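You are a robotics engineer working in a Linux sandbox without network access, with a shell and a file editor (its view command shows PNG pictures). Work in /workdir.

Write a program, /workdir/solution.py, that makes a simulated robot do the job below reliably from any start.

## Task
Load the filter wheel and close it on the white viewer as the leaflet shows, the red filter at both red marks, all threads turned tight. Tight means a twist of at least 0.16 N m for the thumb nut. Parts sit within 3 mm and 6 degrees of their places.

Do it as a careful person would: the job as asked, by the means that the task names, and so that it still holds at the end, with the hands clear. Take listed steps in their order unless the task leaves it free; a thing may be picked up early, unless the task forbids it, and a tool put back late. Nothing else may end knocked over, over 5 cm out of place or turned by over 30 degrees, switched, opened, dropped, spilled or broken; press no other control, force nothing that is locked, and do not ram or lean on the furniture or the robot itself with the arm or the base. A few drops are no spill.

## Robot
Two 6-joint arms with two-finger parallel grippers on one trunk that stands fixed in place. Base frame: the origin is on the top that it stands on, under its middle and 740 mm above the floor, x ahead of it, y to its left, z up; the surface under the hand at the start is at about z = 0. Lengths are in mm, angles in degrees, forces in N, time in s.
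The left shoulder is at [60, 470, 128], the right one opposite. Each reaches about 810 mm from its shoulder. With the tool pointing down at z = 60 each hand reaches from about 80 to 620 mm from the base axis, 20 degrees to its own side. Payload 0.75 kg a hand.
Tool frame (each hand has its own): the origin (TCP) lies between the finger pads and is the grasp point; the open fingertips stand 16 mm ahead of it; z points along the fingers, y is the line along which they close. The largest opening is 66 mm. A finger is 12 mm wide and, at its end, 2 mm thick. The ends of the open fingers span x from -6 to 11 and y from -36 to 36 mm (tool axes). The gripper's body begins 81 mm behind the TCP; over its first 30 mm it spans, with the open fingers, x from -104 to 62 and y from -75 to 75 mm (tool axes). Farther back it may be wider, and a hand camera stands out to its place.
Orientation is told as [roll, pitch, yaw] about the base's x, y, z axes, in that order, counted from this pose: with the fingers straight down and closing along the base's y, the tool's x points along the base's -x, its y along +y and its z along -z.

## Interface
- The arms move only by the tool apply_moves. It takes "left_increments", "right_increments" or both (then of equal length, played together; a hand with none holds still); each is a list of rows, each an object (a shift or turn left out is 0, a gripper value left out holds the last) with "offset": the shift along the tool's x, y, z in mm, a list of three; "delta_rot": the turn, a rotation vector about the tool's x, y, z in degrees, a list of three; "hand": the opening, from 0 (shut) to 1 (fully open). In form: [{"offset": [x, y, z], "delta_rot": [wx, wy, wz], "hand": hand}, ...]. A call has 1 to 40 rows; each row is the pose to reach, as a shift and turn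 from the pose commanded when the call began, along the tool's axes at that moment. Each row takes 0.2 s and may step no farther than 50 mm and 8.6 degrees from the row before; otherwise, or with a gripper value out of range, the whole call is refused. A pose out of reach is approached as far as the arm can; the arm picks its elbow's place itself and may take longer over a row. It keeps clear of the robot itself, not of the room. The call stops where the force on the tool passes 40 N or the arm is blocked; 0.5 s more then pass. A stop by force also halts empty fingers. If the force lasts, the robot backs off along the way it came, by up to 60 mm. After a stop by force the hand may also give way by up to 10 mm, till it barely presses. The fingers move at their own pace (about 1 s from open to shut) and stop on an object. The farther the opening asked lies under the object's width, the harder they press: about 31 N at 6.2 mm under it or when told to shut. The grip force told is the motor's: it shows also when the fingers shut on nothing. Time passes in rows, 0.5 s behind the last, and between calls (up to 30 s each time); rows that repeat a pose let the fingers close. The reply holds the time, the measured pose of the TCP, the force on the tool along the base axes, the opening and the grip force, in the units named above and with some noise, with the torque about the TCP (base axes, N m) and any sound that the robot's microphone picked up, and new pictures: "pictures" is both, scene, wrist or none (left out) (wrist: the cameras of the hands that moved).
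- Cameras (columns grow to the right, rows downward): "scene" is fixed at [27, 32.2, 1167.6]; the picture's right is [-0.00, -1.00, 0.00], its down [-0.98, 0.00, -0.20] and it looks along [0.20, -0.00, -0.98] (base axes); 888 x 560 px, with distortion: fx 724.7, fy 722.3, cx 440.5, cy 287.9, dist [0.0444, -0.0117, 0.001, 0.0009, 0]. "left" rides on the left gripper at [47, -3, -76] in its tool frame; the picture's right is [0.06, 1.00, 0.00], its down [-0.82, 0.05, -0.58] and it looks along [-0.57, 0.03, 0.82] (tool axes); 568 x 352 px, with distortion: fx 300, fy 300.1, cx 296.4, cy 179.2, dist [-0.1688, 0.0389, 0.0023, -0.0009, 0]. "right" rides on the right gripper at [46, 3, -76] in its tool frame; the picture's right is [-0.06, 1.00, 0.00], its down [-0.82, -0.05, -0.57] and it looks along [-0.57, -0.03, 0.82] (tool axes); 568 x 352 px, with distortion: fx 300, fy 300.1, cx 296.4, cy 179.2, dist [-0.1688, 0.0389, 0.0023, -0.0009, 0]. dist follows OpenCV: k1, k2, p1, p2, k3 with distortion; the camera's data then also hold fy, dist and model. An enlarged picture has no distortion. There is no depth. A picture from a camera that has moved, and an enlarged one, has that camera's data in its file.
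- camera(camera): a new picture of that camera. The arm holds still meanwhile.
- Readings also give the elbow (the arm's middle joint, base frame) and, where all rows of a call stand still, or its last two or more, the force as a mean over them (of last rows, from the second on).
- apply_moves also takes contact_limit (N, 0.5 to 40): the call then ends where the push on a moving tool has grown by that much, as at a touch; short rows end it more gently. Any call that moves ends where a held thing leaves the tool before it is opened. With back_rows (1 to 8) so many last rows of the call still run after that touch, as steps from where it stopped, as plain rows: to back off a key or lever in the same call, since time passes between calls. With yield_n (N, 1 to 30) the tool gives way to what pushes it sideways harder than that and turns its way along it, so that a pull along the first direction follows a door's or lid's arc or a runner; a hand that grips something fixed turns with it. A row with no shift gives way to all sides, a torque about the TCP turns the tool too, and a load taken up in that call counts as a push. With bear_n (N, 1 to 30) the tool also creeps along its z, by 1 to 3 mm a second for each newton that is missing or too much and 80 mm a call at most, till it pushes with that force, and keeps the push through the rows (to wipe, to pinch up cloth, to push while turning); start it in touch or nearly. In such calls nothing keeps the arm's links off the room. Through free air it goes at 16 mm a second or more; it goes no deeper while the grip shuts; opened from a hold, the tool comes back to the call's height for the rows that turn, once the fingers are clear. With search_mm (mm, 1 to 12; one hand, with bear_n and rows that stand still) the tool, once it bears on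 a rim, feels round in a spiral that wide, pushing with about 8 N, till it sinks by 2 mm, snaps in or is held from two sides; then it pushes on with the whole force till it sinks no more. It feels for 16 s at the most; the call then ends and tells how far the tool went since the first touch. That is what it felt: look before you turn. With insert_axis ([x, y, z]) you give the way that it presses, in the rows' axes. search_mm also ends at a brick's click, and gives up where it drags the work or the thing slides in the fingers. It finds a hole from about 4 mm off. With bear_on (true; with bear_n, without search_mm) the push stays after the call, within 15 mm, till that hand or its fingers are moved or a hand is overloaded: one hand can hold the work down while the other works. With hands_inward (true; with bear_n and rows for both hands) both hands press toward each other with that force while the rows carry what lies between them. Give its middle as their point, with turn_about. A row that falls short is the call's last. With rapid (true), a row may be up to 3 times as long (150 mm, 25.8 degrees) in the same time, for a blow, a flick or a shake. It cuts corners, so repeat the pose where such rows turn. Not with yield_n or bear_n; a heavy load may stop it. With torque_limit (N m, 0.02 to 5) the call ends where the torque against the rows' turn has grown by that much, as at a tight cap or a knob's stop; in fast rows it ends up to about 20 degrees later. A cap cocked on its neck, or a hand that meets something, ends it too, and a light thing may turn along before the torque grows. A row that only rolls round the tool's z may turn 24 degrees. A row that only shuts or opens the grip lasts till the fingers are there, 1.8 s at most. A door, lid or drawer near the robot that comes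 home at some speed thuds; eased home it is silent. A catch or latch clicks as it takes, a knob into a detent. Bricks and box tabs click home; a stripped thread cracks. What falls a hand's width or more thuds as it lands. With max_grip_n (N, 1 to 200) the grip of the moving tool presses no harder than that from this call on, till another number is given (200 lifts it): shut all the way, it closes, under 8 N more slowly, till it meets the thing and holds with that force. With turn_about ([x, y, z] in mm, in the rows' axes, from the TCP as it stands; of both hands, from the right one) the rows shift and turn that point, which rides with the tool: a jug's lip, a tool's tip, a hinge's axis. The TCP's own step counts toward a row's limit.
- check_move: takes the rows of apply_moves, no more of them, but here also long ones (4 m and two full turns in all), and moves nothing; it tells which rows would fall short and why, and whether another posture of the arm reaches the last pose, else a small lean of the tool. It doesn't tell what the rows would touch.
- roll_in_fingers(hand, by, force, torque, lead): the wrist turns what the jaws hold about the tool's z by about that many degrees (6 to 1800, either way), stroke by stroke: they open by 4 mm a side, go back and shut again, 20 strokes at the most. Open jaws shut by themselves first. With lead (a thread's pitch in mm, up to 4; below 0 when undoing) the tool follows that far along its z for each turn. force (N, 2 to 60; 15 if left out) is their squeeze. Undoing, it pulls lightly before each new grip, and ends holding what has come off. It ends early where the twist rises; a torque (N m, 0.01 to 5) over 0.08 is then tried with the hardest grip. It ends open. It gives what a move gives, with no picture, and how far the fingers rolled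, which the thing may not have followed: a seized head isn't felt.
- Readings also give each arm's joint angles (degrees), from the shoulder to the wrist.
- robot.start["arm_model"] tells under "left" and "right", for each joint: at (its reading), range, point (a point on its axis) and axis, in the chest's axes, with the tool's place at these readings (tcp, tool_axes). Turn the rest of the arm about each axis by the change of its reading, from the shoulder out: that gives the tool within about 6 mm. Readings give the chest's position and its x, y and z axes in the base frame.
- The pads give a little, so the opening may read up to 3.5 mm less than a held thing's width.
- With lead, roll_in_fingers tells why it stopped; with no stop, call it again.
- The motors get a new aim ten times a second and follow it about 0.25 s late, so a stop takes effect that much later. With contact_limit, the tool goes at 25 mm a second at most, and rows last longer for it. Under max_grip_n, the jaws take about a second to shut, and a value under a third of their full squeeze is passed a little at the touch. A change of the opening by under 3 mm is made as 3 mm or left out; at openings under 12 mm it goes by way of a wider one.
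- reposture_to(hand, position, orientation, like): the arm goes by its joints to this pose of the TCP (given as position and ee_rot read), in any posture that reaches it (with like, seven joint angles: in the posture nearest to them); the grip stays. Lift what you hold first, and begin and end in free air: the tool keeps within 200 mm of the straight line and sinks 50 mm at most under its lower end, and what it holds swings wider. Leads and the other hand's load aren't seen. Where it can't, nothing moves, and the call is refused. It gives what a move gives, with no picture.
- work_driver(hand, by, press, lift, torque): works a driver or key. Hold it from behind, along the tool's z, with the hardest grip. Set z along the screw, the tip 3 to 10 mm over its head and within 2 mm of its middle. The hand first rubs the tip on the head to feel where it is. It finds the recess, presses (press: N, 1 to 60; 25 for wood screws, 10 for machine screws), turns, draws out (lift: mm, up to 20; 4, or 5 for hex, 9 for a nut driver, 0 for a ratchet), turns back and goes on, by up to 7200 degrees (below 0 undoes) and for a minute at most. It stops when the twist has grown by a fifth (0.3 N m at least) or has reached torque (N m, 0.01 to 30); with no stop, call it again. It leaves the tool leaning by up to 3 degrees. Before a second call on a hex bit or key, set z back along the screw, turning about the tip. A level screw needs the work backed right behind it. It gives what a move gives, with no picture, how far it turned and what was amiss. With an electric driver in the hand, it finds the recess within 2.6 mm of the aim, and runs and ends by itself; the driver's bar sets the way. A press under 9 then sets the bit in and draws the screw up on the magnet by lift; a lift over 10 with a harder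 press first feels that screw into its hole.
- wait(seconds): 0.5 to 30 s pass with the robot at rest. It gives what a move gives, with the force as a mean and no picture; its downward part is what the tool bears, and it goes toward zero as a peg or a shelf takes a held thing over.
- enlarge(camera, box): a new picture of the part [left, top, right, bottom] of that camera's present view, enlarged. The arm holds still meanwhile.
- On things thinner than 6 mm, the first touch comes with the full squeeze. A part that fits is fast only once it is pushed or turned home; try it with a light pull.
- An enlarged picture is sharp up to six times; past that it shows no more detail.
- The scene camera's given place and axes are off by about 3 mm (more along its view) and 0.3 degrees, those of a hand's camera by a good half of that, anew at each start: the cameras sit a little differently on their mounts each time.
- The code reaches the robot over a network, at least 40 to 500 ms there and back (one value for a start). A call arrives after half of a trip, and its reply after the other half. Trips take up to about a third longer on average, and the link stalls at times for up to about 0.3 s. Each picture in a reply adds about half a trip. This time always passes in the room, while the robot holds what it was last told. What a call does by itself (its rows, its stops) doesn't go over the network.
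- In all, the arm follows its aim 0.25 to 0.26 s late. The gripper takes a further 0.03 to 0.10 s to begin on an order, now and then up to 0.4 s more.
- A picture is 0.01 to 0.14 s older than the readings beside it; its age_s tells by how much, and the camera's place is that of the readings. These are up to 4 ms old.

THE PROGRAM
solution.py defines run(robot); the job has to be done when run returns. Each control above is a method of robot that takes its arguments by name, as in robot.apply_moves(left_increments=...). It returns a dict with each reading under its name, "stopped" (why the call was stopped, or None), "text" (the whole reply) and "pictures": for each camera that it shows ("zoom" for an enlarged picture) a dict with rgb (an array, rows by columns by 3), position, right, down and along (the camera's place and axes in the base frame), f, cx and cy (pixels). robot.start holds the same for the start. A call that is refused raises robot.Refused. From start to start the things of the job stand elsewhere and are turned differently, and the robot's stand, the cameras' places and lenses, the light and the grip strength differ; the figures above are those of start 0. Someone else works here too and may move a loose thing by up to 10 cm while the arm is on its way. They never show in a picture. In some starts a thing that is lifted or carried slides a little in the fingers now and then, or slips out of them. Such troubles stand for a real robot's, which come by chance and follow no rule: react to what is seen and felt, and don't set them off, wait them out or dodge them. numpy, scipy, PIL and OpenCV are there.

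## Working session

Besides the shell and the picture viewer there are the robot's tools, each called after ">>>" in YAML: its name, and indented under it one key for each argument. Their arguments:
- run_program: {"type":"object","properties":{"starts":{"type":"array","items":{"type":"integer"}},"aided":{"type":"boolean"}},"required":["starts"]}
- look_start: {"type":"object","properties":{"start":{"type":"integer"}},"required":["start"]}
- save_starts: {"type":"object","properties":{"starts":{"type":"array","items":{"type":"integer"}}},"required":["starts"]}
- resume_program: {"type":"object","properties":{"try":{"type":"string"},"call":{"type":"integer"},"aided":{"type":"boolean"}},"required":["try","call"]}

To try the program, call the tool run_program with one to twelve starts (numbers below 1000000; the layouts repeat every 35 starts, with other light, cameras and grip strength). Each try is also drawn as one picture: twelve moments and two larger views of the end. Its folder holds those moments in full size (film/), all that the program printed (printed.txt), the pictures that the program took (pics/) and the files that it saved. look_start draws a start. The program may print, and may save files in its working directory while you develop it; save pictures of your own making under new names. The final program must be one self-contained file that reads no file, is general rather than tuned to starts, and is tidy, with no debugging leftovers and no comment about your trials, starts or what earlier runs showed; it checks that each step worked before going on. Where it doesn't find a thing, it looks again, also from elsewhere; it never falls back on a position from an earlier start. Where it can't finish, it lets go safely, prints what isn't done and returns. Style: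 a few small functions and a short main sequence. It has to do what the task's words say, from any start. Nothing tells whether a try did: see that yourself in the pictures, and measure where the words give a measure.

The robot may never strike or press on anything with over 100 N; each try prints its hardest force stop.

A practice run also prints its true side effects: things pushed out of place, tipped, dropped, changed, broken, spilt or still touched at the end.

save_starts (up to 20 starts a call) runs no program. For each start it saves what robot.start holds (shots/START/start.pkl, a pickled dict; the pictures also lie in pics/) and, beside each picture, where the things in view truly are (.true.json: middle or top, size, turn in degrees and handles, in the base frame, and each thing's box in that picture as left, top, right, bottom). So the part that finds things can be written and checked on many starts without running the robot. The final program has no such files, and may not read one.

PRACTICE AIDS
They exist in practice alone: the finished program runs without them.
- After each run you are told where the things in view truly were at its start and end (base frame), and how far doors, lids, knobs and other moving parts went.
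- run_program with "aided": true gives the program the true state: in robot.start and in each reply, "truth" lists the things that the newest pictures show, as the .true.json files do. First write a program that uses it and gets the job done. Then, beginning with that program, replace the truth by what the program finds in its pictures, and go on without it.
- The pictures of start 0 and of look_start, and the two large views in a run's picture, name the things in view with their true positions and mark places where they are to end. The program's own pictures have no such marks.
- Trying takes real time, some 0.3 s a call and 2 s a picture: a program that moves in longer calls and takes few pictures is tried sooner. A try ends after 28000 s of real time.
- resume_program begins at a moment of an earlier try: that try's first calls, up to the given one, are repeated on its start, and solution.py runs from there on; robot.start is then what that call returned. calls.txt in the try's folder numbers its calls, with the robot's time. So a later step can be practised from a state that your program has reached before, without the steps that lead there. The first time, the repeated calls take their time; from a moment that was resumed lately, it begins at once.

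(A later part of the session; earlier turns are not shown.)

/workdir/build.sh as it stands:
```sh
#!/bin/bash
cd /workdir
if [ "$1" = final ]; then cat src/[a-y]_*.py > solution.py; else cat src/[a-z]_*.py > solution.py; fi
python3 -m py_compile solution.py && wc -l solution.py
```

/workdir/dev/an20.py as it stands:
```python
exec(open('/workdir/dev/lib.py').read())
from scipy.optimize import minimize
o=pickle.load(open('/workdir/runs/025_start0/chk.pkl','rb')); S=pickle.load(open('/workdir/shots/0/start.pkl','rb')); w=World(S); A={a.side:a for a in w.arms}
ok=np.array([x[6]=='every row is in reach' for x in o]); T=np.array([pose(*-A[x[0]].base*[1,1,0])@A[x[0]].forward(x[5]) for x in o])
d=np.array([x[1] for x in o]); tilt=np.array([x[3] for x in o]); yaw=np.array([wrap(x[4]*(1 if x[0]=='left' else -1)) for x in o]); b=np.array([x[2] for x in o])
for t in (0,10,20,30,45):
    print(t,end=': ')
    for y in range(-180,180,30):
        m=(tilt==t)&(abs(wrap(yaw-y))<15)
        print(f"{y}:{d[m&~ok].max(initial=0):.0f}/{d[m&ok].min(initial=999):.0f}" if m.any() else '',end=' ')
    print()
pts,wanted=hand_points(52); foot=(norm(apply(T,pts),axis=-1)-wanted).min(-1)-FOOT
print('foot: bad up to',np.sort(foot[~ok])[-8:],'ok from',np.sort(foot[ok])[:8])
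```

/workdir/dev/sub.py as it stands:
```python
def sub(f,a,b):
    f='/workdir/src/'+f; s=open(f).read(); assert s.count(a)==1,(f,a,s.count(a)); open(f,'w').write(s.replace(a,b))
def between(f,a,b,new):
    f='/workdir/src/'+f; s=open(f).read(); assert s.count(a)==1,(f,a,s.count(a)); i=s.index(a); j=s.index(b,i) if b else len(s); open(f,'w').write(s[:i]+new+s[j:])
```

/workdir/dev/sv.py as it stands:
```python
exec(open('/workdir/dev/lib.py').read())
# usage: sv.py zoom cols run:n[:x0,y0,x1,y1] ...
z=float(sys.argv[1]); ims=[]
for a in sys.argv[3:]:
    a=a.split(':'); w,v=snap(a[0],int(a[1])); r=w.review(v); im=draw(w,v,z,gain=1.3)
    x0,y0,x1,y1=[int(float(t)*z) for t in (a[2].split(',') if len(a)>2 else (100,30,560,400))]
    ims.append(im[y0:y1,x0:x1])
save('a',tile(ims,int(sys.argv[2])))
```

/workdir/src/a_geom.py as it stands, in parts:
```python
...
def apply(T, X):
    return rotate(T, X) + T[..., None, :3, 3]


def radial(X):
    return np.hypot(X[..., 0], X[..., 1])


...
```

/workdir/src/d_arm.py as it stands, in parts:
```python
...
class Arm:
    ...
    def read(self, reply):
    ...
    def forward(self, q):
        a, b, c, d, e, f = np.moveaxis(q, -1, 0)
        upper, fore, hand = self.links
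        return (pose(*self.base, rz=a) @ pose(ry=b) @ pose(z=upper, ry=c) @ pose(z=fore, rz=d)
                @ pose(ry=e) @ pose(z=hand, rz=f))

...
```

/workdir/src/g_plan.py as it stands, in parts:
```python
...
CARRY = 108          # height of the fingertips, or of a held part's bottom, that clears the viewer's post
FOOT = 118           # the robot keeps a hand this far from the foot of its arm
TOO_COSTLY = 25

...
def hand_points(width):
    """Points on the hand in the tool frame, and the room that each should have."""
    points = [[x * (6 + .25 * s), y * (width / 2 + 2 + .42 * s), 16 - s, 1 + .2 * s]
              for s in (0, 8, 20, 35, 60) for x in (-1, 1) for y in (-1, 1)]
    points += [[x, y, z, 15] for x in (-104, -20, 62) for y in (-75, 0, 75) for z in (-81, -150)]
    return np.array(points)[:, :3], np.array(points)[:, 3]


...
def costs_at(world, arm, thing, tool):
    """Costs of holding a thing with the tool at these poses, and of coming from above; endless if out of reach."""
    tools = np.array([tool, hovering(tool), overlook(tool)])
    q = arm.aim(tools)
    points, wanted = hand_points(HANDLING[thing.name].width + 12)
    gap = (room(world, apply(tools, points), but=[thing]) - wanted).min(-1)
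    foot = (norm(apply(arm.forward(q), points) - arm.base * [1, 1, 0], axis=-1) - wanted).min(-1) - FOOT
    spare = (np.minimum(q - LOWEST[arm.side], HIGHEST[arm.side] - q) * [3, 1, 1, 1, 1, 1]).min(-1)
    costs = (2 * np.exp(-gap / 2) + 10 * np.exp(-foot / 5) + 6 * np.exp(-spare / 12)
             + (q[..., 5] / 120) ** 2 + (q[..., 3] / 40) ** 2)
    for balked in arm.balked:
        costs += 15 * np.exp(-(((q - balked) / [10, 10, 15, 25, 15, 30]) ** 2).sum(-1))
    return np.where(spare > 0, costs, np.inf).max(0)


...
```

```bash
cd /workdir; cat >> dev/an20.py <<'E'
def gapf(p):
    H,R,x1,z1,x2,y2,z2,x3,z3=p
    P=np.array([[x1,0,z1],[x2,y2,z2],[x2,-y2,z2],[x3,0,z3]]); X=apply(T,P)
    return np.hypot(radial(X),(X[...,2]-H).clip(0)).min(-1)-R
def loss(p): g=gapf(p); return np.logaddexp(0,-np.where(ok,1,-1)*g/2).mean()
rng=np.random.default_rng(0); res=[]
for i in range(14):
    p0=np.array([70,110,60,-90,0,70,-95,-100,-95])+rng.normal(size=9)*[30,10,10,20,10,10,20,10,20]
    r=minimize(loss,p0,method='Powell'); res.append((r.fun,r.x))
for f,p in sorted(res,key=lambda r:r[0])[:4]:
    g=gapf(p); print(round(f,3),p.round(),'errors',((g>0)!=ok).sum(),np.sort(g[~ok])[-8:].round(),np.sort(g[ok])[:5].round())
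g=gapf(min(res,key=lambda r:r[0])[1])
for i in np.argsort(-g*~ok)[:6]: print(round(d[i]),round(b[i]),tilt[i],round(yaw[i]),o[i][5].round(),o[i][6][25:120])
E
python3 dev/an20.py | tail -10
```

```text
0.308 [  51.  158.   22. -141.   -5.   34.  -71.   -4.   -7.] errors 69 [13. 13. 14. 27. 31. 33. 35. 46.] [-16. -15. -13. -12. -11.]
0.327 [ 119.  152.   -5. -164.   -5.   34.  -65.    2.   16.] errors 75 [13. 13. 14. 27. 33. 35. 36. 49.] [-17. -13. -12. -12. -10.]
0.327 [ 115.  152.   -3. -162.   -4.   34.  -63.    2.   15.] errors 74 [13. 14. 14. 27. 34. 36. 37. 49.] [-17. -13. -12. -12.  -9.]
0.328 [ 150.  152.  -16. -169.   -4.   33.  -64.   -8.    2.] errors 72 [13. 13. 14. 27. 31. 33. 35. 46.] [-17. -14. -13. -12. -12.]
204 47 10 -155 [-43.   5. 130.  -4.  55. 162.] t: row 3, 4, 5 (row 3: joint 6 at its end (1 is at the shoulder); short by 7.0 mm and 26.0 degr
186 71 45 -129 [-49.  24. 119. -20.  78. 163.] t: row 3, 4, 5 (row 3: joint 6 at its end (1 is at the shoulder); short by 9.0 mm and 34.0 degr
191 67 10 -155 [-63.   2. 133.  -4.  55. 162.] t: row 3, 4, 5 (row 3: joint 6 at its end (1 is at the shoulder); short by 8.0 mm and 26.0 degr
187 64 20 -152 [-57.   9. 128.  -8.  63. 165.] t: row 3, 4, 5 (row 3: joint 6 at its end (1 is at the shoulder); short by 8.0 mm and 26.0 degr
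197 56 0 -151 [-56.  -4. 138.  -0.  46. 151.] t: row 3, 4, 5 (row 3: joint 6 at its end (1 is at the shoulder); short by 8.0 mm and 34.0 degr
173 -15 10 148 [   9.   -2.  136.    6.   54. -157.] t: row 3, 4, 5 (row 3: joint 6 at its end (1 is at the shoulder); short by 8.0 mm and 32.0 degr
```

```bash
cd /workdir; python3 - <<'E'
s=open('dev/an20.py').read()
s=s.replace("S=pickle.load","o=[x for x in o if 'joint' not in x[6] and 'posture;' not in x[6]]; S=pickle.load",1)
s=s[:s.index("for t in (0,10")]+'''
pts,wanted=hand_points(52)
def gapf(p):
    H,R,x1,z1,x2,y2,z2,x3,z3,r1,r3=p
    P=np.array([[x1,0,z1],[x2,y2,z2],[x2,-y2,z2],[x3,0,z3]]); X=apply(T,P)
    return (np.hypot(radial(X),(X[...,2]-H).clip(0))-[r1,0,0,r3]).min(-1)-R
def loss(p): g=gapf(p); return np.logaddexp(0,-np.where(ok,1,-1)*g/2).mean()
rng=np.random.default_rng(0); res=[]
for i in range(14):
    p0=np.array([70,110,60,-90,0,70,-95,-60,-95,0,0])+rng.normal(size=11)*[30,10,10,20,10,10,20,30,20,5,5]
    r=minimize(loss,p0,method='Powell'); res.append((r.fun,r.x))
for f,p in sorted(res,key=lambda r:r[0])[:3]:
    g=gapf(p); print(len(o),round(f,3),p.round(),'errors',((g>0)!=ok).sum(),np.sort(g[~ok])[-8:].round(),np.sort(g[ok])[:5].round())
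g=gapf(min(res,key=lambda r:r[0])[1]); side=np.array([x[0] for x in o])
for sd in ('left','right'):
  print(sd,[(lo,round(g[m&~ok].max(initial=-99)),round(g[m&ok].min(initial=99))) for lo in range(-20,70,15) for m in [(b>=lo)&(b<lo+15)&(side==sd)]])
'''
open('dev/an21.py','w').write(s)
E
python3 dev/an21.py
```

```text
882 0.124 [  -5.  174.   -0. -129.   -1.   33.  -60.   23.  100.   35.  -48.] errors 47 [4. 4. 4. 4. 5. 7. 8. 8.] [-9. -8. -8. -7. -5.]
882 0.124 [ -22.  182.    0. -122.   -0.   32.  -58.   26.  261.   36. -120.] errors 48 [3. 3. 4. 5. 5. 7. 8. 8.] [-8. -7. -7. -7. -6.]
882 0.13 [  27.  159.   -6. -133.    0.   33.  -56.   17.   72.   36.  -27.] errors 47 [4. 5. 5. 5. 7. 7. 8. 9.] [-10.  -9.  -9.  -8.  -6.]
left [(-20, 3, -1), (-5, 2, -3), (10, 0, -1), (25, 8, -2), (40, 5, 4), (55, 2, -7)]
right [(-20, 8, -5), (-5, -1, 1), (10, -2, -9), (25, -3, 0), (40, 4, -4), (55, 4, -8)]
```

```bash
cd /workdir; cat >> dev/an21.py <<'E'
def gapf(p):
    R,z1,y2,z2,r1,z3,r3=p
    P=np.array([[0,0,z1],[0,y2,z2],[0,-y2,z2],[0,0,z3]]); X=apply(T,P)
    return (norm(X,axis=-1)-[r1,R,R,r3]).min(-1)
for p0 in ([171,-129,33,-60,205,0,120],[171,-129,33,-60,205,-60,150],[171,-100,33,-60,190,-160,215]):
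    r=minimize(loss,p0,method='Powell'); g=gapf(r.x); print(round(r.fun,3),r.x.round(),((g>0)!=ok).sum(),np.sort(g[~ok])[-8:].round(),np.sort(g[ok])[:5].round())
m=ok&(d<150); print(np.c_[d,b,tilt,yaw,g,np.array([x[5][5] for x in o])][m].round())
E
python3 dev/an21.py | tail -n +6; cat dev/t4.py; ls shots | paste -sd' '
```

```text
0.127 [ 170. -127.   33.  -57.  205.    0.  120.] 46 [3. 4. 4. 5. 6. 7. 8. 9.] [-9. -9. -8. -8. -5.]
0.127 [ 170. -127.   33.  -57.  205.  -60.  150.] 46 [3. 4. 4. 5. 6. 7. 8. 9.] [-9. -9. -8. -8. -5.]
0.127 [ 170. -128.   33.  -56.  205. -160.  214.] 45 [4. 4. 4. 6. 6. 7. 8. 8.] [-9. -9. -8. -8. -5.]
[[ 144.   35.   10.  160.   -1. -166.]
 [ 143.   20.   30. -144.    4. -166.]
 [ 149.   -7.    0. -164.   -5. -164.]
 [ 144.   29.   20.  152.    2.  166.]
 [ 145.   30.   20.  150.    3.  165.]]
exec(open('/workdir/dev/lib.py').read())
sys.path.insert(0,'dev'); import common
ANG=dict(red=0,yellow=60,blue=120,orange=180,green=240,purple=300)
tl=lambda w: f"{w.arm.side[0]}{np.degrees(np.arccos(np.clip(-w.grip[2,2],-1,1))):.0f}:{w.cost:.0f}"
for s in range(35):
    d,t=common.load(s); w=World(d); out=[]; t0=time.time()
    for n,th in w.things.items():
        if NAMES[n] in t: th.put(None,truepose(n,t),ANYWHERE)
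    T=w.things
    for n in 'wheel blue yellow red purple green orange cover nut'.split():
        th=T[n]; seat=pose(z=42) if n=='wheel' else pose(z=60) if n=='cover' else pose(z=88) if n=='nut' else pose(z=45,rz=ANG[n])@pose(52)
        S=T['viewer'].frame()@seat
        if th.place is None: out.append(n[:3]+'?')
        else:
            way=plan(w,th,th.frame(),S,HANDLING[n].most_tilt); o=f"{n[:3]} {tl(way)}"
            if way.cost>TOO_COSTLY:
                t0=time.time(); p=waystation(w,th,S); o+=f" [{p[0,3]:.0f},{p[1,3]:.0f} {tl(plan(w,th,th.frame(),p))} {tl(plan(w,th,p,S,HANDLING[n].most_tilt))} {time.time()-t0:.0f}s]"
            if way.cost>12: out.append(o)
        th.put(T['viewer'],seat,ANYWHERE)
    if out: print(s,'|'.join(out))
0 1 10 11 12 13 14 15 16 17 18 19 2 20 21 22 23 24 25 26 27 28 29 3 30 31 32 33 34 4 5 6 7 8 9
```

```bash
cd /workdir; python3 - <<'E'
exec(open('dev/sub.py').read())
sub('g_plan.py',"FOOT = 118           # the robot keeps a hand this far from the foot of its arm\n","# Points of a hand, and how far the robot keeps them from the foot of its arm.\nKEPT_OFF = np.array([[0, 0, -128, 205], [0, 33, -57, 170], [0, -33, -57, 170]])\n")
sub('g_plan.py',"    foot = (norm(apply(arm.forward(q), points) - arm.base * [1, 1, 0], axis=-1) - wanted).min(-1) - FOOT\n","    foot = (norm(apply(arm.forward(q), KEPT_OFF[:, :3]) - arm.base * [1, 1, 0], axis=-1) - KEPT_OFF[:, 3]).min(-1)\n")
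sub('g_plan.py',"10 * np.exp(-foot / 5)","20 * np.exp(-foot / 6)")
E
./build.sh; timeout 570 python3 dev/t4.py
```

```text
1446 solution.py
0 yel l30:26 [420,180 l35:22 l10:2 12s]
1 gre l0:inf [300,-180 r35:13 r0:1 14s]
2 nut l0:inf [120,-300 l0:inf r0:5 11s]
3 red r25:13
4 yel l0:inf [360,240 l40:18 l5:2 11s]|red r30:13|nut l0:40 [420,300 l15:3 l0:1 10s]
5 yel l25:13|red r30:31 [420,-360 r35:24 r0:1 9s]|pur l0:inf [420,-360 r45:18 r5:3 9s]
6 nut l0:inf [420,-300 r15:4 r0:1 12s]
7 red r25:13
8 yel l0:inf [120,-120 l0:inf r20:6 11s]|red r30:17|nut l0:inf [420,-240 r30:10 r0:1 11s]
11 blu l20:13
12 yel l20:13|red r30:19
14 yel l25:12
15 yel l30:25|nut l0:inf [360,180 l20:4 l0:4 11s]
16 yel l30:17
18 blu l30:21
20 nut l0:inf [420,300 l20:5 l0:1 12s]
21 nut l0:inf [180,-60 l15:5 r0:6 12s]
22 yel l0:99 [420,180 l35:36 l10:3 13s]
24 nut l0:inf [240,60 l5:1 r0:5 11s]
25 pur r0:15
26 pur r25:13
27 nut l0:3773 [360,240 l25:6 l0:0 11s]
30 nut l0:inf [180,-120 l20:9 r0:4 12s]
31 yel l0:inf [420,300 l35:14 l0:1 8s]
32 nut l0:inf [420,-180 r35:11 r0:1 12s]
33 yel l30:16|nut l0:inf [240,0 l10:3 r0:8 12s]
34 nut l0:inf [420,-180 r35:9 r0:1 10s]
```

```bash
cd /workdir; grep -B12 -A8 -m1 "STOPPED" runs/024_start60/log.txt | cut -c1-200; echo; grep -B5 -A3 -m1 "STOPPED" runs/024_start64/log.txt | cut -c1-200
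```

```text
351 c242   < sight True
351 c242   > approach right cover
354 c243    mv r [1.23, 12.94, -1.16, 0.06, -11.37, 1.13] miss [0.02, -0.01, -0.01, 0.28, -0.08, -0.14] F [0.8, 0.4, 2.5]
354 c244    v87 cov 0.89/2/w0.53/b3 [-0.2 -1.   0.1  0.3 -0.1  0.1]
354 c244    settle 0 [-1.5  1.2 -0.1 -0.2  0.   0.1]
355 c245    mv r [-0.06, 1.8, 1.74, -0.28, -3.58, 0.0] miss [0.07, 0.1, 0.09, -0.27, -0.11, 0.15] F [0.9, 0.7, 3.2]
355 c246    v88 cov 0.83/1/w0.51/b3 [-0.2 -0.4 -0.3  0.2 -0.   0.1]
355 c246    settle 0 [-0.  -0.2 -0.2  0.3  0.2  0. ]
355 c246   < approach True
355 c246   > pick_up right cover
355 c246    > clasp right cover
358 c247    width 43.4 q [39.3 30.8 93.2  1.2 51.9 -8.4]
360 c248    STOPPED stopped in row 3 (right hand): the held thing left the tool; the commanded pose is now the measured one
360 c248    TEXT stopped in row 3 (right hand): the held thing left the tool; the commanded pose is now the measured one
360 c248    TROUBLE a move was stopped: stopped in row 3 (right hand): the held thing left the tool; the commanded pose is now the measured one
360 c248   > recover cover
364 c250    mv r [0.0, -6.17, -8.28, -0.06, 14.49, 0.12] miss [0.02, 0.87, 0.89, 0.07, -0.56, 0.03] F [0.8, 0.3, -4.0]
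369 c251   mv l [19.25, 0.61, -0.44, 0.38, 0.09, -0.88] miss [-0.65, 0.98, -0.58, 0.29, -0.03, -0.72] F [-0.6, -1.8, -2.5]
369 c251   mv r [-84.71, -26.17, -3.48, -0.52, 44.7, 9.33] miss [0.02, 0.25, -0.56, 0.25, 0.22, -0.45] F [0.4, -1.4, -3.1]
369 c252   v89 whe 1.00/1/w0.45/b0 | lea 1.00/0/w1.00/b0 | gre 1.00/0/w0.68/b0 | ora 1.00/0/w0.64/b0 | red 0.90/0/w0.58/b0 | nut 1.00/0/w0.83/b0 | vie 0.42/0/w0.27/b0
369 c252   v89 found cover [ 387.1 -197.3    0. ] -11

207 c141   > pick_up right red
207 c141    > clasp right red
209 c142    width 38.6 q [ 60.1  -0.2 136.  -14.5  55.7 140.4]
210 c143    mv r [0.0, -3.66, -1.75, 0.79, 5.27, -1.49] miss [0.08, -0.5, -0.02, 0.02, 0.02, 0.02] F [0.2, -0.1, -4.6]
210 c144    v61 red 1.00/0/w0.81/b6 [ 0.6  0.  -0.5 -0.2  0.6 -0. ]
212 c145    STOPPED stopped in row 1 (right hand): the held thing left the tool; the commanded pose is now the measured one
212 c145    TEXT stopped in row 1 (right hand): the held thing left the tool; the commanded pose is now the measured one
212 c145    TROUBLE a move was stopped: stopped in row 1 (right hand): the held thing left the tool; the commanded pose is now the measured one
212 c145   > recover red
```

```bash
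cd /workdir; awk '/> install nut/{f=1} f' runs/024_start85/log.txt | grep -vE " mv |let_go|clasp|width" | awk '$1>=556' | cut -c1-165 | awk '!/roll 2.5/ || NR%5==0' | head -64
```

```text
557 c392     v147 nut 0.86/0/w0.45/b1 [ 0.  -0.1 -0.1 -0.  -0.1 -0. ] | cov 0.83/1/w0.37/b1 [ 0.3 -0.1 -0.1  0.   0.  -0. ] | vie 0.85/1/w0.09/b1 [ 0.   0.1 -0.2  0.
561 c397     v148 nut 0.81/0/w0.42/b1 [-0.  -0.  -0.1 -0.1  0.1  0. ] | cov 0.80/0/w0.35/b1 [-0.2  0.   0.   0.1 -0.  -0. ] | vie 0.81/1/w0.09/b1 [ 0.2  0.1 -0.1  0.
562 c398    < [0.4 0.3 2.5 0.6 0.2 0. ] over 7.5
562 c398    > lower nut viewer
563 c400     v149 nut 0.78/0/w0.41/b1 [-0.1 -0.1 -0.1 -0.   0.1  0. ] | nut 0.78/0/w0.41/b8 [-0.3 -0.1 -0.5  0.   0.3  0. ] | cov 0.81/0/w0.36/b2 [ 0.   0.2  0.3  0.
563 c400     misfit nut [2.5 3.6] [-2.3  1.   3.2  1.   0.4  0.1]
563 c400     circle nut 0
565 c402     v150 nut 0.77/0/w0.40/b1 [-0.1 -0.  -0.1 -0.2  0.1 -0. ] | nut 0.75/0/w0.39/b8 [-0.2 -0.2 -0.4 -0.5  0.2  0. ] | cov 0.81/0/w0.36/b2 [ 0.  -0.5 -0.3  0.
565 c402     misfit nut [2.7 3. ] [-2.4  1.1  2.7  0.9  0.5  0.1]
565 c402     circle nut 2
568 c404     v151 nut 0.80/0/w0.42/b1 [-0.1 -0.  -0.  -0.1  0.3 -0. ] | nut 0.80/0/w0.41/b8 [-0.2  0.2  0.4  0.5  1.2  0. ] | cov 0.90/0/w0.38/b2 [0.  0.2 0.1 0.1 0.
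568 c404     misfit nut [ 1.9 -1.9] [-1.5 -1.1 -2.2  0.8  0.7  0. ]
568 c404    < lower True
571 c405    roll 71.4 got 71.0 Mz 0.05 w 28.2 17.0 nutz 85.3
578 c408    roll -299.7 got -299.1 Mz 0.01 w 41.3 0.0 nutz 85.1
578 c409    v152 cov 0.91/2/w0.37/b3 [-1.1 -0.1  0.2 -0.1  0.3 -0.1] | nut 0.25/8/w0.20/b2 | nut 0.43/4/w0.34/b13 | vie 0.94/2/w0.09/b1 [ 0.1 -0.1 -0.4 -0.1  0.   0.
578 c409    TROUBLE the nut is not on the post
578 c409   > recover nut
578 c409   > screw_on nut viewer
578 c409    > sight left nut
585 c411     v153 nut 0.42/7/w0.33/b3 | nut 0.41/2/w0.33/b9 | cov 0.88/3/w0.51/b3 [-0.5  1.   0.8  0.2  0.2 -0.1] | vie 0.93/1/w0.15/b1 [-0.1  0.2 -0.2 -0.   0.1  0.
585 c411     v153 found nut [354.    3.1  78.3] 157
585 c411    < sight False
585 c411   < screw_on False
585 c411   > screw_on nut viewer
585 c411    > sight left nut
587 c413     v154 nut 0.84/2/w0.67/b2 | cov 0.85/0/w0.49/b1 [-0.   0.2  0.   0.1 -0.   0. ] | vie 0.89/0/w0.18/b1 [ 0.   0.1 -0.   0.   0.   0.1]
587 c413    < sight True
587 c413    > approach left nut
589 c415     v155 nut 0.87/1/w0.72/b3 | cov 0.85/1/w0.47/b1 [-0.   0.1 -0.1  0.2  0.   0. ] | lea 1.00/0/w0.18/b1 | vie 1.00/0/w0.12/b1 [ 0.1 -0.1 -0.1 -0.  -0.1  0.
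592 c417     settle 2 [-0.9 -0.4  1.3 -0.2  0.5  0.1]
593 c419     v156 nut 0.79/1/w0.62/b3 | nut 0.80/0/w0.63/b12 | cov 0.84/1/w0.38/b1 [-0.1  0.   0.2 -0.1 -0.  -0.1] | vie 0.91/1/w0.07/b1 [-0.   0.1  0.2  0.1  0.   0
596 c422     settle 3 [-0.3 -0.4  0.4 -0.   0.2  0.1]
596 c422    < approach True
602 c424    roll 150.9 got 150.9 Mz -0.05 w 28.5 14.6 nutz 77.0
609 c427    roll -300.0 got -299.6 Mz -0.05 w 41.3 0.1 nutz 76.5
609 c428    v157 cov 0.92/0/w0.42/b3 [-0.  -0.5 -0.1 -0.2  0.1 -0.1] | nut 0.90/0/w0.72/b1 | vie 0.97/1/w0.10/b1 [ 0.  -0.1 -0.1 -0.1 -0.1  0.1]
609 c428    settle 0 [ 0.4  0.8  0.8 -0.   0.9  0. ]
619 c430    roll 299.6 got 299.0 Mz 0.02 w 28.2 14.6 nutz 76.7
626 c433    roll -299.4 got -298.7 Mz -0.05 w 41.3 0.1 nutz 75.6
626 c434    v158 cov 0.92/1/w0.43/b3 [-0.3 -0.3  0.1 -0.2  0.1 -0. ] | nut 0.79/2/w0.57/b1 | nut 0.79/1/w0.58/b12 | vie 0.92/1/w0.09/b1 [-0.   0.  -0.1 -0.1 -0.   0.
629 c437    settle 3 [-0.3 -0.4 -0.1 -0.  -0.2  0. ]
637 c439    roll 299.3 got 299.2 Mz 0.03 w 28.5 14.9 nutz 76.3
637 c439    > tighten left nut
643 c442     roll -300.0 got -299.9 Mz -0.01 w 41.3 0.0 nutz 75.2
643 c443     v159 cov 0.90/1/w0.40/b3 [ 0.1 -0.3 -0.1 -0.   0.2 -0.2] | nut 0.79/4/w0.62/b1 | nut 0.71/0/w0.39/b12 | vie 0.96/1/w0.09/b1 [ 0.   0.  -0.2 -0.   0.   0
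645 c444     settle 1 [ 1.   0.2  1.1 -0.2 -0.2 -0. ]
651 c448     roll 2.5 got 1.5 Mz 0.06 w 28.2 31.6 nutz 76.3
657 c453     roll 2.5 got 2.9 Mz 0.09 w 28.2 31.8 nutz 76.3
664 c458     roll 2.5 got 2.3 Mz 0.08 w 28.2 31.8 nutz 76.3
670 c463     roll 2.5 got 2.5 Mz 0.06 w 28.2 31.5 nutz 76.3
676 c468     roll 2.5 got 2.5 Mz 0.05 w 28.2 32.3 nutz 76.3
683 c473     roll 2.5 got 2.3 Mz 0.08 w 28.2 31.9 nutz 76.3
690 c478     roll 2.5 got 2.3 Mz 0.08 w 28.2 32.0 nutz 76.3
696 c483     roll 2.5 got 2.7 Mz 0.03 w 28.2 31.2 nutz 76.3
702 c488     roll 2.5 got 2.3 Mz 0.08 w 28.2 31.7 nutz 76.3
709 c493     roll 2.5 got 2.3 Mz 0.07 w 28.2 31.7 nutz 76.3
716 c498     roll 2.5 got 2.3 Mz 0.07 w 28.2 31.8 nutz 76.3
719 c501     TROUBLE the nut does not get tight
719 c501    TROUBLE the nut does not get tight
719 c501   > recover nut
722 c503   > screw_on nut viewer
722 c503    > sight left nut
724 c505     v160 nut 0.42/12/w0.34/b3 | nut 0.34/2/w0.28/b8 | cov 0.84/1/w0.51/b3 [ 0.5 -0.   0.7  0.1  0.1 -0. ] | vie 0.96/1/w0.21/b1 [-0.1  0.1  0.  -0.  -0.   0
```

```bash
cd /workdir; awk '$1>=724' runs/024_start85/log.txt | grep -E "found|roll [0-9]{2,3}|< screw|TROUBLE" | cut -c1-100; python3 dev/sv.py 1.7 4 024_start85:151:220,50,450,260 024_start85:152:220,50,450,260 024_start85:153:220,50,450,260 024_start85:154:220,50,450,260 024_start85:156:220,50,450,260 024_start85:158:220,50,450,260 024_start85:160:220,50,450,260 024_start85:164:220,50,450,260
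```

```text
724 c505     v160 found nut [355.    2.   84.9] 153
724 c505   < screw_on False
732 c513   < screw_on False
748 c525    roll 81.5 got 80.7 Mz 0.02 w 28.5 13.8 nutz 82.2
764 c531    roll 299.8 got 299.2 Mz 0.08 w 28.2 15.6 nutz 82.1
781 c538    roll 299.5 got 299.1 Mz 0.05 w 28.5 15.1 nutz 81.1
801 c548    roll 299.5 got 299.0 Mz 0.05 w 28.2 15.3 nutz 80.2
819 c555    roll 299.9 got 299.3 Mz 0.05 w 28.5 14.1 nutz 78.9
833 c565    roll 299.4 got 22.5 Mz -0.26 w 28.5 15.6 nutz 77.8
842 c573   < screw_on True
```

View /workdir/tmp/a.png

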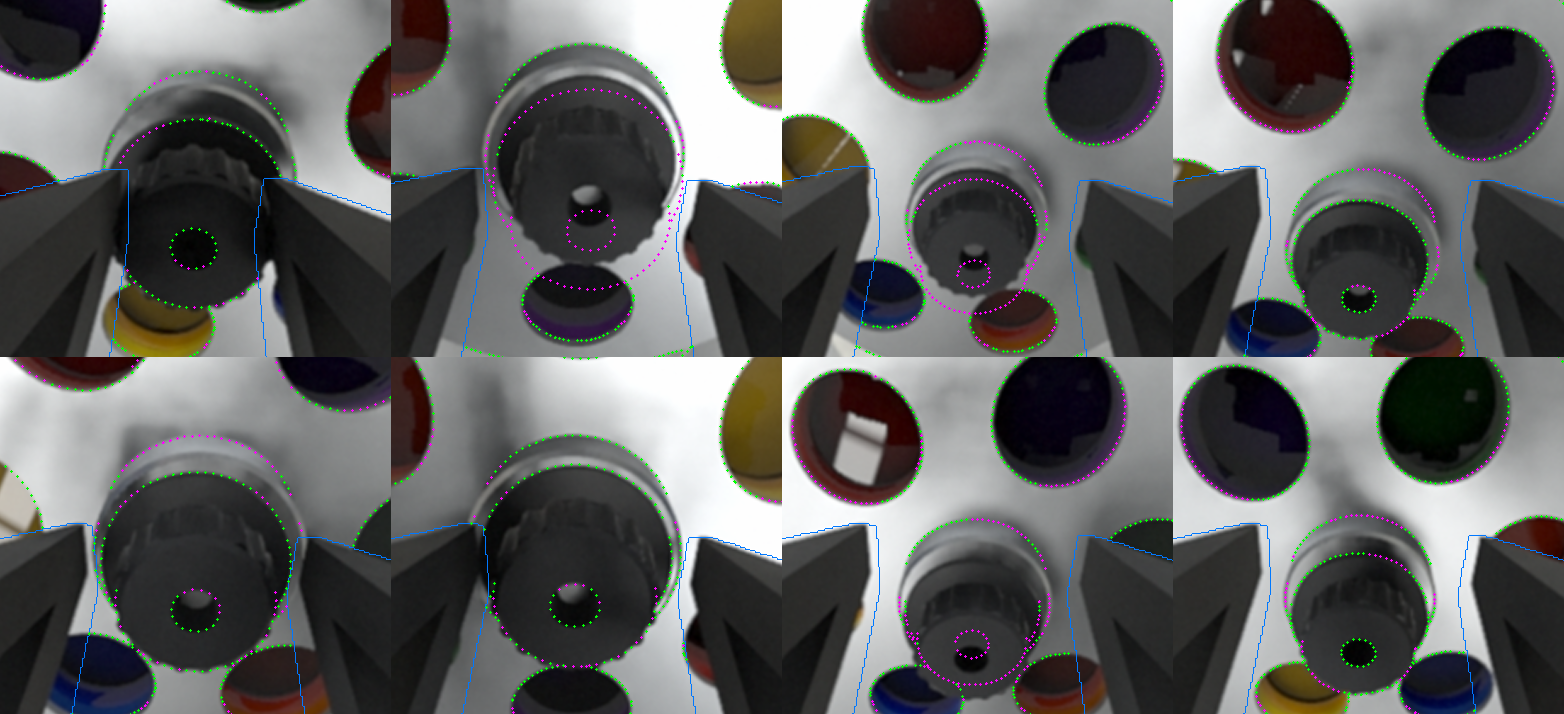

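```bash
cd /workdir; for d in runs/02[014]_*; do echo -n "${d:5:3}/${d:14} "; grep -E "misfit nut|roll" $d/log.txt | awk '/misfit nut/{f=1} f' | head -9 | sed -E 's/.*misfit nut \[ *([-0-9.]+) +([-0-9.]+) *\] .*/m(\1,\2)/; s/.*roll [-0-9.]+ got ([-0-9]+).*nutz ([0-9.]+)/\2/' | paste -sd' '; done | grep "m("; grep -B7 -A6 -m1 "nut slipped" runs/024_start63/log.txt | cut -c1-180
```

```text
020/36 m(1.2,1.8) m(0.3,-0.4) 85.3 84.8 84.6 83.6 83.5 82.5 82.5
020/40 m(1.3,4.3) m(1.3,3.5) m(1.4,2.2) m(1.1,1.9) m(0.1,-0.4) 85.3 84.8 84.8 83.8
020/41 m(1.7,1.8) m(1.9,0.6) m(1.3,2.9) m(0.8,2.5) m(0.3,0.1) 85.3 84.8 84.8 83.7
020/43 m(1.4,2.8) m(2.4,2.8) m(2.2,2.2) m(1.5,2.) m(3.5,2.1) m(1.3,1.8) m(1.9,2.2) m(1.8,2.) m(2.,2.1)
020/44 m(0.9,2.1) m(0.3,-0.5) 85.3 84.8 84.6 83.6 83.5 82.5 82.4
020/45 m(0.1,1.9) m(0.6,-1.5) 85.3 84.8 84.8 83.8 83.8 82.8 82.8
021/46 m(0.9,-1.) 85.3 84.8 84.8 83.7 83.7 82.6 82.9 81.8
021/47 m(1.7,1.5) m(1.1,-0.4) 85.3 84.8 84.8 83.8 83.8 82.7 82.8
021/51 m(0.1,0.8) 85.3 84.8 84.8 83.8 83.8 82.8 82.8 81.8
021/52 m(0.5,-0.3) 85.3 84.8 84.7 83.7 83.7 82.6 82.6 81.6
021/53 m(0.4,2.1) m(0.6,0.) 85.3 84.8 84.3 83.3 83.3 82.2 82.3
021/54 m(1.,1.3) 85.3 84.8 84.9 83.9 84.0 83.0 83.0 81.9
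021/55 m(0.3,-0.8) 85.3 84.8 84.6 83.5 83.5 82.5 82.3 81.3
021/56 m(0.2,-1.3) 85.3 84.8 84.4 83.3 83.1 82.1 81.9 80.9
024/57 m(1.,1.7) m(0.8,-0.8) 85.3 84.8 85.0 84.0 83.8 82.8 82.7
024/58 m(1.4,2.3) m(0.4,-0.1) 85.3 84.8 84.5 83.5 83.5 82.4 82.5
024/59 m(0.7,0.1) 85.3 84.8 85.0 83.9 83.6 82.6 82.6 81.6
024/60 m(0.2,-0.1) 85.3 84.8 84.6 83.6 83.5 82.4 82.5 81.4
024/61 m(0.4,-0.3) 85.3 84.8 84.6 84.1 84.1 83.1 83.1 82.1
024/62 m(0.5,-0.4) 85.3 84.8 84.5 83.4 83.3 82.2 82.1 81.1
024/63 m(0.2,0.2) 85.3 84.8 84.9 83.9 83.9 82.9 82.9 81.8
024/64 m(0.4,-0.2) 85.3 84.7 84.2 83.6 83.6 83.0 83.0 82.0
024/82 m(0.5,-1.5) 85.3 84.8 84.9 83.8 83.8 82.8 82.8 81.7
024/83 m(0.4,-0.3) 85.3 84.7 84.9 83.9 83.7 82.7 82.7 81.6
024/85 m(2.5,3.6) m(2.7,3.) m(1.9,-1.9) 85.3 85.1 77.0 76.5 76.7 75.6
024/88 m(1.7,1.9) m(0.5,-0.5) 85.3 84.8 84.5 83.5 83.4 82.4 82.4
417 c306     mv l [0.52, -4.77, 7.04, -1.29, -6.43, 0.38] miss [-0.13, 0.02, -0.3, 0.32, -0.37, -0.38] F [5.8, -10.6, 1.3]
418 c307     mv l [0.12, 0.0, 0.0, -0.3, 0.51, 0.37] miss [-0.1, -0.1, 0.27, -0.09, 0.03, 0.06] F [4.4, -6.7, -1.0]
419 c308     mv l [0.1, 0.0, 0.0, 0.09, -0.29, -0.06] miss [0.01, -0.08, 0.19, 0.02, -0.26, -0.01] F [5.6, -8.7, 0.8]
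419 c308    < [0.4 0.2 2.5 0.1 0.5 0. ] over 11.1
419 c308    > lower nut viewer
420 c309     mv l [0.0, 1.87, 0.0, 0.0, 0.0, 0.0] miss [-0.02, -1.16, -0.09, -0.08, 0.01, 0.1] F [-3.8, 4.5, 7.5]
420 c310     v116 nut 0.41/2/w0.22/b1 [-0.4  0.2 -0.  -0.1 -0.5 -0. ] | nut 0.60/2/w0.34/b7 [-1.1  0.4 -3.4  1.8  5.2 -0. ] | cov 0.82/0/w0.35/b2 [ 0.  -0.1 -0.1  0.  -0.1 -0. ] | 
420 c310     TROUBLE the nut slipped in the fingers
420 c310    TROUBLE the nut slipped in the fingers
420 c310   > recover nut
422 c311    mv l [0.0, 0.02, -4.81, 0.0, 4.79, -0.06] miss [0.03, -0.27, -0.16, 0.11, 0.0, 0.01] F [-4.3, 6.7, -2.2]
422 c311    > waystation nut
422 c311    > put_aside nut
422 c311     > carry nut
```

```bash
cd /workdir; awk '$1>=494 && $1<=615' runs/024_start64/log.txt | grep -vE "let_go|clasp|width| mv l \[0.0, 0.0, 0.0" | cut -c1-190 | head -60
```

```text
494 c342    roll 170.0 got 169.3 Mz 0.06 w 29.0 17.3 nutz 85.3
500 c345    roll -299.7 got -296.0 Mz -0.51 w 41.8 1.4 nutz 84.7
500 c346    v131 cov 0.89/1/w0.46/b3 [ 0.4  0.1  0.2  0.1 -0.1 -0.2] | nut 0.72/0/w0.26/b1 | nut 0.74/0/w0.26/b10 | vie 0.90/2/w0.11/b1 [-0.2 -0.1 -0.4 -0.2  0.   0. ]
502 c347    mv l [3.01, -2.71, 4.62, 0.92, -3.02, 3.1] miss [-2.92, -0.76, 1.79, -0.62, -0.19, -1.57] F [4.3, -26.7, 0.3]
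502 c347    settle 1 [14.  27.5  1.9 -1.  -0.3  1.4]
502 c347    TROUBLE the fingers do not get round the nut
502 c347   > recover nut
503 c348    mv l [-0.0, 0.93, -6.54, -0.0, 5.6, -0.04] miss [6.19, -0.33, -0.41, 1.81, 1.13, -1.78] F [-7.3, 7.7, -2.3]
503 c348   > screw_on nut viewer
503 c348    > sight left nut
509 c349     mv l [-3.18, -9.58, 18.1, -1.25, -9.88, 147.08] miss [-0.44, 0.65, -0.62, 0.01, 0.41, -0.24] F [5.4, -7.6, 0.7]
509 c350     v132 nut 0.20/14/w0.15/b3 | nut 0.79/14/w0.48/b9 | cov 0.88/5/w0.49/b3 [ 0.3 -0.4  0.2  0.   0.4  3.6] | vie 0.95/11/w0.23/b1 [ 0.5  0.   0.2  0.   0.  -0.7]
509 c350    < sight True
509 c350    > approach left nut
512 c351     mv l [1.75, 6.13, -11.41, -0.23, 4.92, -21.63] miss [0.13, -0.42, -0.26, -0.2, 0.17, 0.29] F [5.4, -7.4, 1.9]
512 c352     v133 nut 0.92/1/w0.76/b3 | cov 0.82/1/w0.45/b1 [ 0.2  0.   0.3  0.1 -0.   0.2] | vie 1.00/10/w0.12/b1 [-0.1 -0.4 -0.6 -0.3  0.2 -0.5]
513 c353     mv l [-0.13, 0.59, 0.0, 0.32, 0.0, -0.9] miss [0.08, 0.03, 0.23, 0.04, -0.13, 0.37] F [0.1, -0.4, 2.8]
513 c353     settle 1 [-0.   0.9  1.5 -0.1  0.2  0.3]
514 c354     mv l [-0.09, -0.55, 5.14, 0.0, -4.79, -0.39] miss [-0.1, 0.3, -0.67, 0.14, 0.47, -0.32] F [5.8, -7.7, 1.5]
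514 c355     v134 nut 0.80/0/w0.63/b3 | cov 0.83/1/w0.39/b1 [-0.1 -0.2  0.2  0.2 -0.   0.2] | vie 0.98/6/w0.08/b1 [-0.1 -0.2 -0.5 -0.2  0.2 -0.4]
516 c356     mv l [0.06, 0.0, 0.0, -0.11, 0.18, 0.0] miss [-0.04, -0.12, 0.45, -0.03, -0.43, -0.2] F [5.5, -6.9, 0.5]
516 c356     settle 1 [ 0.1 -0.5 -0.4 -0.   0.1 -0.3]
516 c356    < approach True
525 c358    roll 172.5 got 171.8 Mz 0.01 w 29.0 15.6 nutz 84.2
531 c361    roll -299.8 got -299.5 Mz 0.01 w 41.0 0.0 nutz 83.6
531 c362    v135 cov 0.78/0/w0.39/b3 [-0.2  0.5  0.1 -0.   0.2  0. ] | cov 0.79/0/w0.39/b12 [-0.2  0.5  0.1 -0.   0.2  0. ] | nut 0.81/4/w0.64/b1 | vie 0.95/2/w0.07/b1 [ 0.1 -0.   0.3 -0.  -
533 c363    mv l [-0.08, 0.43, 0.0, 0.0, -0.79, 0.0] miss [-0.01, 0.51, 0.02, -0.15, -0.43, -0.07] F [-1.5, 2.5, 1.9]
533 c363    settle 1 [ 1.4 -0.1  5.  -0.2 -0.   0. ]
533 c363    TROUBLE the fingers do not get round the nut
533 c363   > recover nut
534 c364    mv l [-0.0, 0.42, -5.74, -0.0, 5.31, -0.0] miss [-0.04, 0.0, -0.27, -0.05, -0.03, 0.13] F [-6.5, 8.8, -2.8]
534 c364   > screw_on nut viewer
534 c364    > sight left nut
540 c365     mv l [-0.01, -9.77, 17.04, 0.22, -7.16, 147.13] miss [-0.21, 0.23, -0.03, 0.36, 0.15, -0.48] F [7.1, -8.9, 0.9]
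540 c366     v136 nut 0.75/0/w0.60/b3 | nut 0.74/0/w0.59/b9 | cov 0.85/1/w0.49/b1 [-0.1  0.2  0.3  0.1  0.2  0.1] | vie 0.96/6/w0.23/b1 [ 0.3 -0.2  0.1  0.2  0.  -0.4]
540 c366    < sight True
540 c366    > approach left nut
542 c367     mv l [0.34, 8.93, -16.23, -0.44, 7.12, -9.29] miss [0.07, -1.36, 1.11, -0.11, -0.55, 0.24] F [-5.3, 5.6, -3.1]
542 c368     v137 nut 0.94/0/w0.77/b3 | cov 0.80/1/w0.44/b1 [ 0.1 -0.   0.  -0.1  0.   0.3] | lea 0.62/0/w0.13/b1 | lea 0.62/0/w0.13/b13 | vie 0.98/6/w0.18/b1 [ 0.2 -0.1 -0.3 -0.   0.2 -0.4]
544 c369     mv l [-0.02, 1.37, -1.06, 0.0, 0.48, 0.0] miss [0.0, 0.36, -0.1, -0.02, -0.02, 0.02] F [-6.7, 8.8, -2.4]
544 c369     settle 1 [-0.4 -0.1  2.9  0.1  0.3  0.1]
545 c370     mv l [0.0, -0.78, 5.27, 0.0, -4.73, 0.0] miss [0.02, 0.56, -0.15, -0.18, 0.1, -0.19] F [7.6, -9.3, 0.5]
545 c371     v138 nut 0.75/0/w0.56/b3 | nut 0.75/0/w0.56/b12 | cov 0.83/1/w0.38/b1 [ 0.1  0.1 -0.1 -0.2  0.1  0.2] | vie 0.95/5/w0.12/b1 [ 0.1 -0.1 -0.2 -0.   0.2 -0.4]
546 c372     mv l [-0.08, -0.38, 0.0, 0.34, 0.13, 0.0] miss [0.01, 0.08, 0.19, 0.16, 0.07, 0.25] F [3.7, -5.3, -0.9]
547 c373     settle 2 [ 0.5 -0.2  0.9 -0.   0.4  0. ]
547 c373    < approach True
555 c375    roll 162.0 got 161.6 Mz 0.08 w 28.6 14.5 nutz 83.6
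561 c378    roll -299.8 got -299.6 Mz -0.06 w 40.6 0.1 nutz 83.0
561 c379    v139 cov 0.84/1/w0.41/b3 [ 0.  -0.8 -0.1  0.1  0.1  0.2] | nut 0.83/1/w0.66/b1 | vie 0.93/1/w0.07/b1 [ 0.1 -0.   0.2  0.  -0.1 -0.1]
563 c380    mv l [0.0, -0.36, 1.1, 0.26, -0.82, 0.0] miss [-0.01, 0.2, -0.62, -0.14, 0.31, -0.03] F [5.8, -7.8, 0.8]
564 c382    mv l [-0.04, 0.0, 0.0, 0.13, -0.44, 0.0] miss [0.05, -0.05, 0.03, 0.23, -0.34, 0.09] F [7.3, -9.3, 0.4]
565 c383    mv l [-0.04, 0.0, 0.0, -0.27, 0.32, 0.0] miss [0.04, -0.07, 0.11, 0.21, 0.15, -0.08] F [5.2, -6.2, -1.0]
566 c384    mv l [-0.05, 0.0, 0.0, -0.18, -0.25, 0.0] miss [0.04, 0.18, -0.42, -0.09, 0.41, 0.09] F [-0.1, 2.4, -2.0]
566 c384    settle 5 [-0.1 -0.   1.7 -0.2 -0.2  0.1]
578 c386    roll 299.8 got 299.3 Mz 0.02 w 28.6 14.6 nutz 83.0
584 c389    roll -299.8 got -299.7 Mz -0.04 w 40.6 0.1 nutz 82.0
584 c390    v140 cov 0.83/1/w0.40/b2 [ 0.3 -0.4 -0.1  0.   0.1  0.1] | nut 0.85/2/w0.67/b1 | vie 0.97/1/w0.07/b1 [ 0.2 -0.1  0.  -0.  -0.2 -0.1]
586 c391    mv l [0.17, 0.0, 0.0, 0.12, 0.38, 0.0] miss [0.12, -0.15, 0.24, 0.11, 0.33, -0.07] F [-2.7, 3.5, -3.2]
586 c392    mv l [-0.16, 0.0, 0.0, 0.0, -0.55, 0.0] miss [0.1, 0.04, -0.38, -0.04, 0.21, 0.13] F [-1.5, 1.5, 0.1]
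587 c393    mv l [-0.09, 0.39, 0.0, 0.0, 0.11, 0.0] miss [0.07, 0.31, -0.13, 0.03, -0.23, -0.04] F [-1.7, 2.1, 0.5]
```

```bash
cd /workdir; awk '$1>=484 && $1<=500' runs/024_start64/log.txt | cut -c1-170 | tail -14; awk '$1>=587 && $1<=606' runs/024_start64/log.txt | cut -c1-170 | head -9;  python3 dev/sv.py 1.5 3 024_start64:129:170,50,500,300 024_start64:130:170,50,500,300 024_start64:131:170,50,500,300
```

```text
487 c337     mv l [-0.06, 0.0, 0.0, -0.05, -0.24, -0.28] miss [0.05, -0.13, 0.7, -0.09, -0.88, -0.23] F [3.1, -4.1, 1.7]
487 c338     v129 nut 0.71/0/w0.37/b1 [-0.1 -0.   0.  -0.2  0.1 -0. ] | nut 0.73/0/w0.39/b8 [-0.1 -0.3 -1.1  0.9  0.4  0. ] | cov 0.81/4/w0.38/b1 [-0.1  0.5  0.2  0.  -0.
488 c339     mv l [-0.05, 0.0, 0.0, 0.16, 0.45, 0.22] miss [-0.04, 0.02, 0.08, 0.22, -0.11, -0.04] F [2.2, -4.1, 2.0]
488 c339    < [ 0.4 -0.4  2.5  0.7 -0.5  0. ] over 7.8
488 c339    > lower nut viewer
489 c340     mv l [0.0, 1.45, 0.0, 0.0, 0.0, 0.0] miss [0.02, -0.03, -1.07, -0.0, 0.82, 0.09] F [-4.5, 7.3, -1.1]
489 c341     v130 nut 0.79/1/w0.41/b1 [-0.  -0.2 -0.1 -0.7  0.4 -0. ] | nut 0.76/0/w0.41/b8 [-0.  -0.4 -0.9 -0.6  0.7  0. ] | cov 0.84/1/w0.37/b2 [ 0.5 -0.1 -0.2  0.1 -0.
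489 c341     misfit nut [ 0.4 -0.2] [ 0.4  0.1 -0.4  0.7 -0.2 -0. ]
489 c341    < lower True
494 c342    roll 170.0 got 169.3 Mz 0.06 w 29.0 17.3 nutz 85.3
494 c342    > let_go left nut
495 c343     mv l [0.0, 0.0, 0.0, 0.0, 0.0, 0.0] miss [-0.0, -0.02, 0.05, 0.0, -0.04, 0.1] F [6.0, -6.7, 1.3]
500 c345    roll -299.7 got -296.0 Mz -0.51 w 41.8 1.4 nutz 84.7
500 c346    v131 cov 0.89/1/w0.46/b3 [ 0.4  0.1  0.2  0.1 -0.1 -0.2] | nut 0.72/0/w0.26/b1 | nut 0.74/0/w0.26/b10 | vie 0.90/2/w0.11/b1 [-0.2 -0.1 -0.4 -0.2  0.   0. ]
587 c393    mv l [-0.09, 0.39, 0.0, 0.0, 0.11, 0.0] miss [0.07, 0.31, -0.13, 0.03, -0.23, -0.04] F [-1.7, 2.1, 0.5]
588 c394    mv l [-0.08, 0.0, 0.0, 0.0, 0.33, 0.0] miss [0.03, -0.01, 0.38, 0.07, -0.41, 0.24] F [0.1, 0.3, 1.0]
589 c395    mv l [0.0, -0.43, 0.0, -0.16, 0.0, 0.0] miss [-0.03, 0.53, -0.39, -0.09, 0.68, -0.1] F [0.8, 0.2, -2.4]
589 c395    settle 5 [-0.5  1.   3.1 -0.4 -0.6  0. ]
589 c395    > clasp left nut
591 c396     STOPPED stopped in row 1 (left hand): the held thing left the tool; the commanded pose is now the measured one
591 c396     TEXT stopped in row 1 (left hand): the held thing left the tool; the commanded pose is now the measured one
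591 c396    width 28.3 q [ -51.4   55.3   35.3    4.    91.4 -149.6]
600 c397    roll 299.6 got 299.3 Mz 0.08 w 28.3 15.9 nutz 82.0
```

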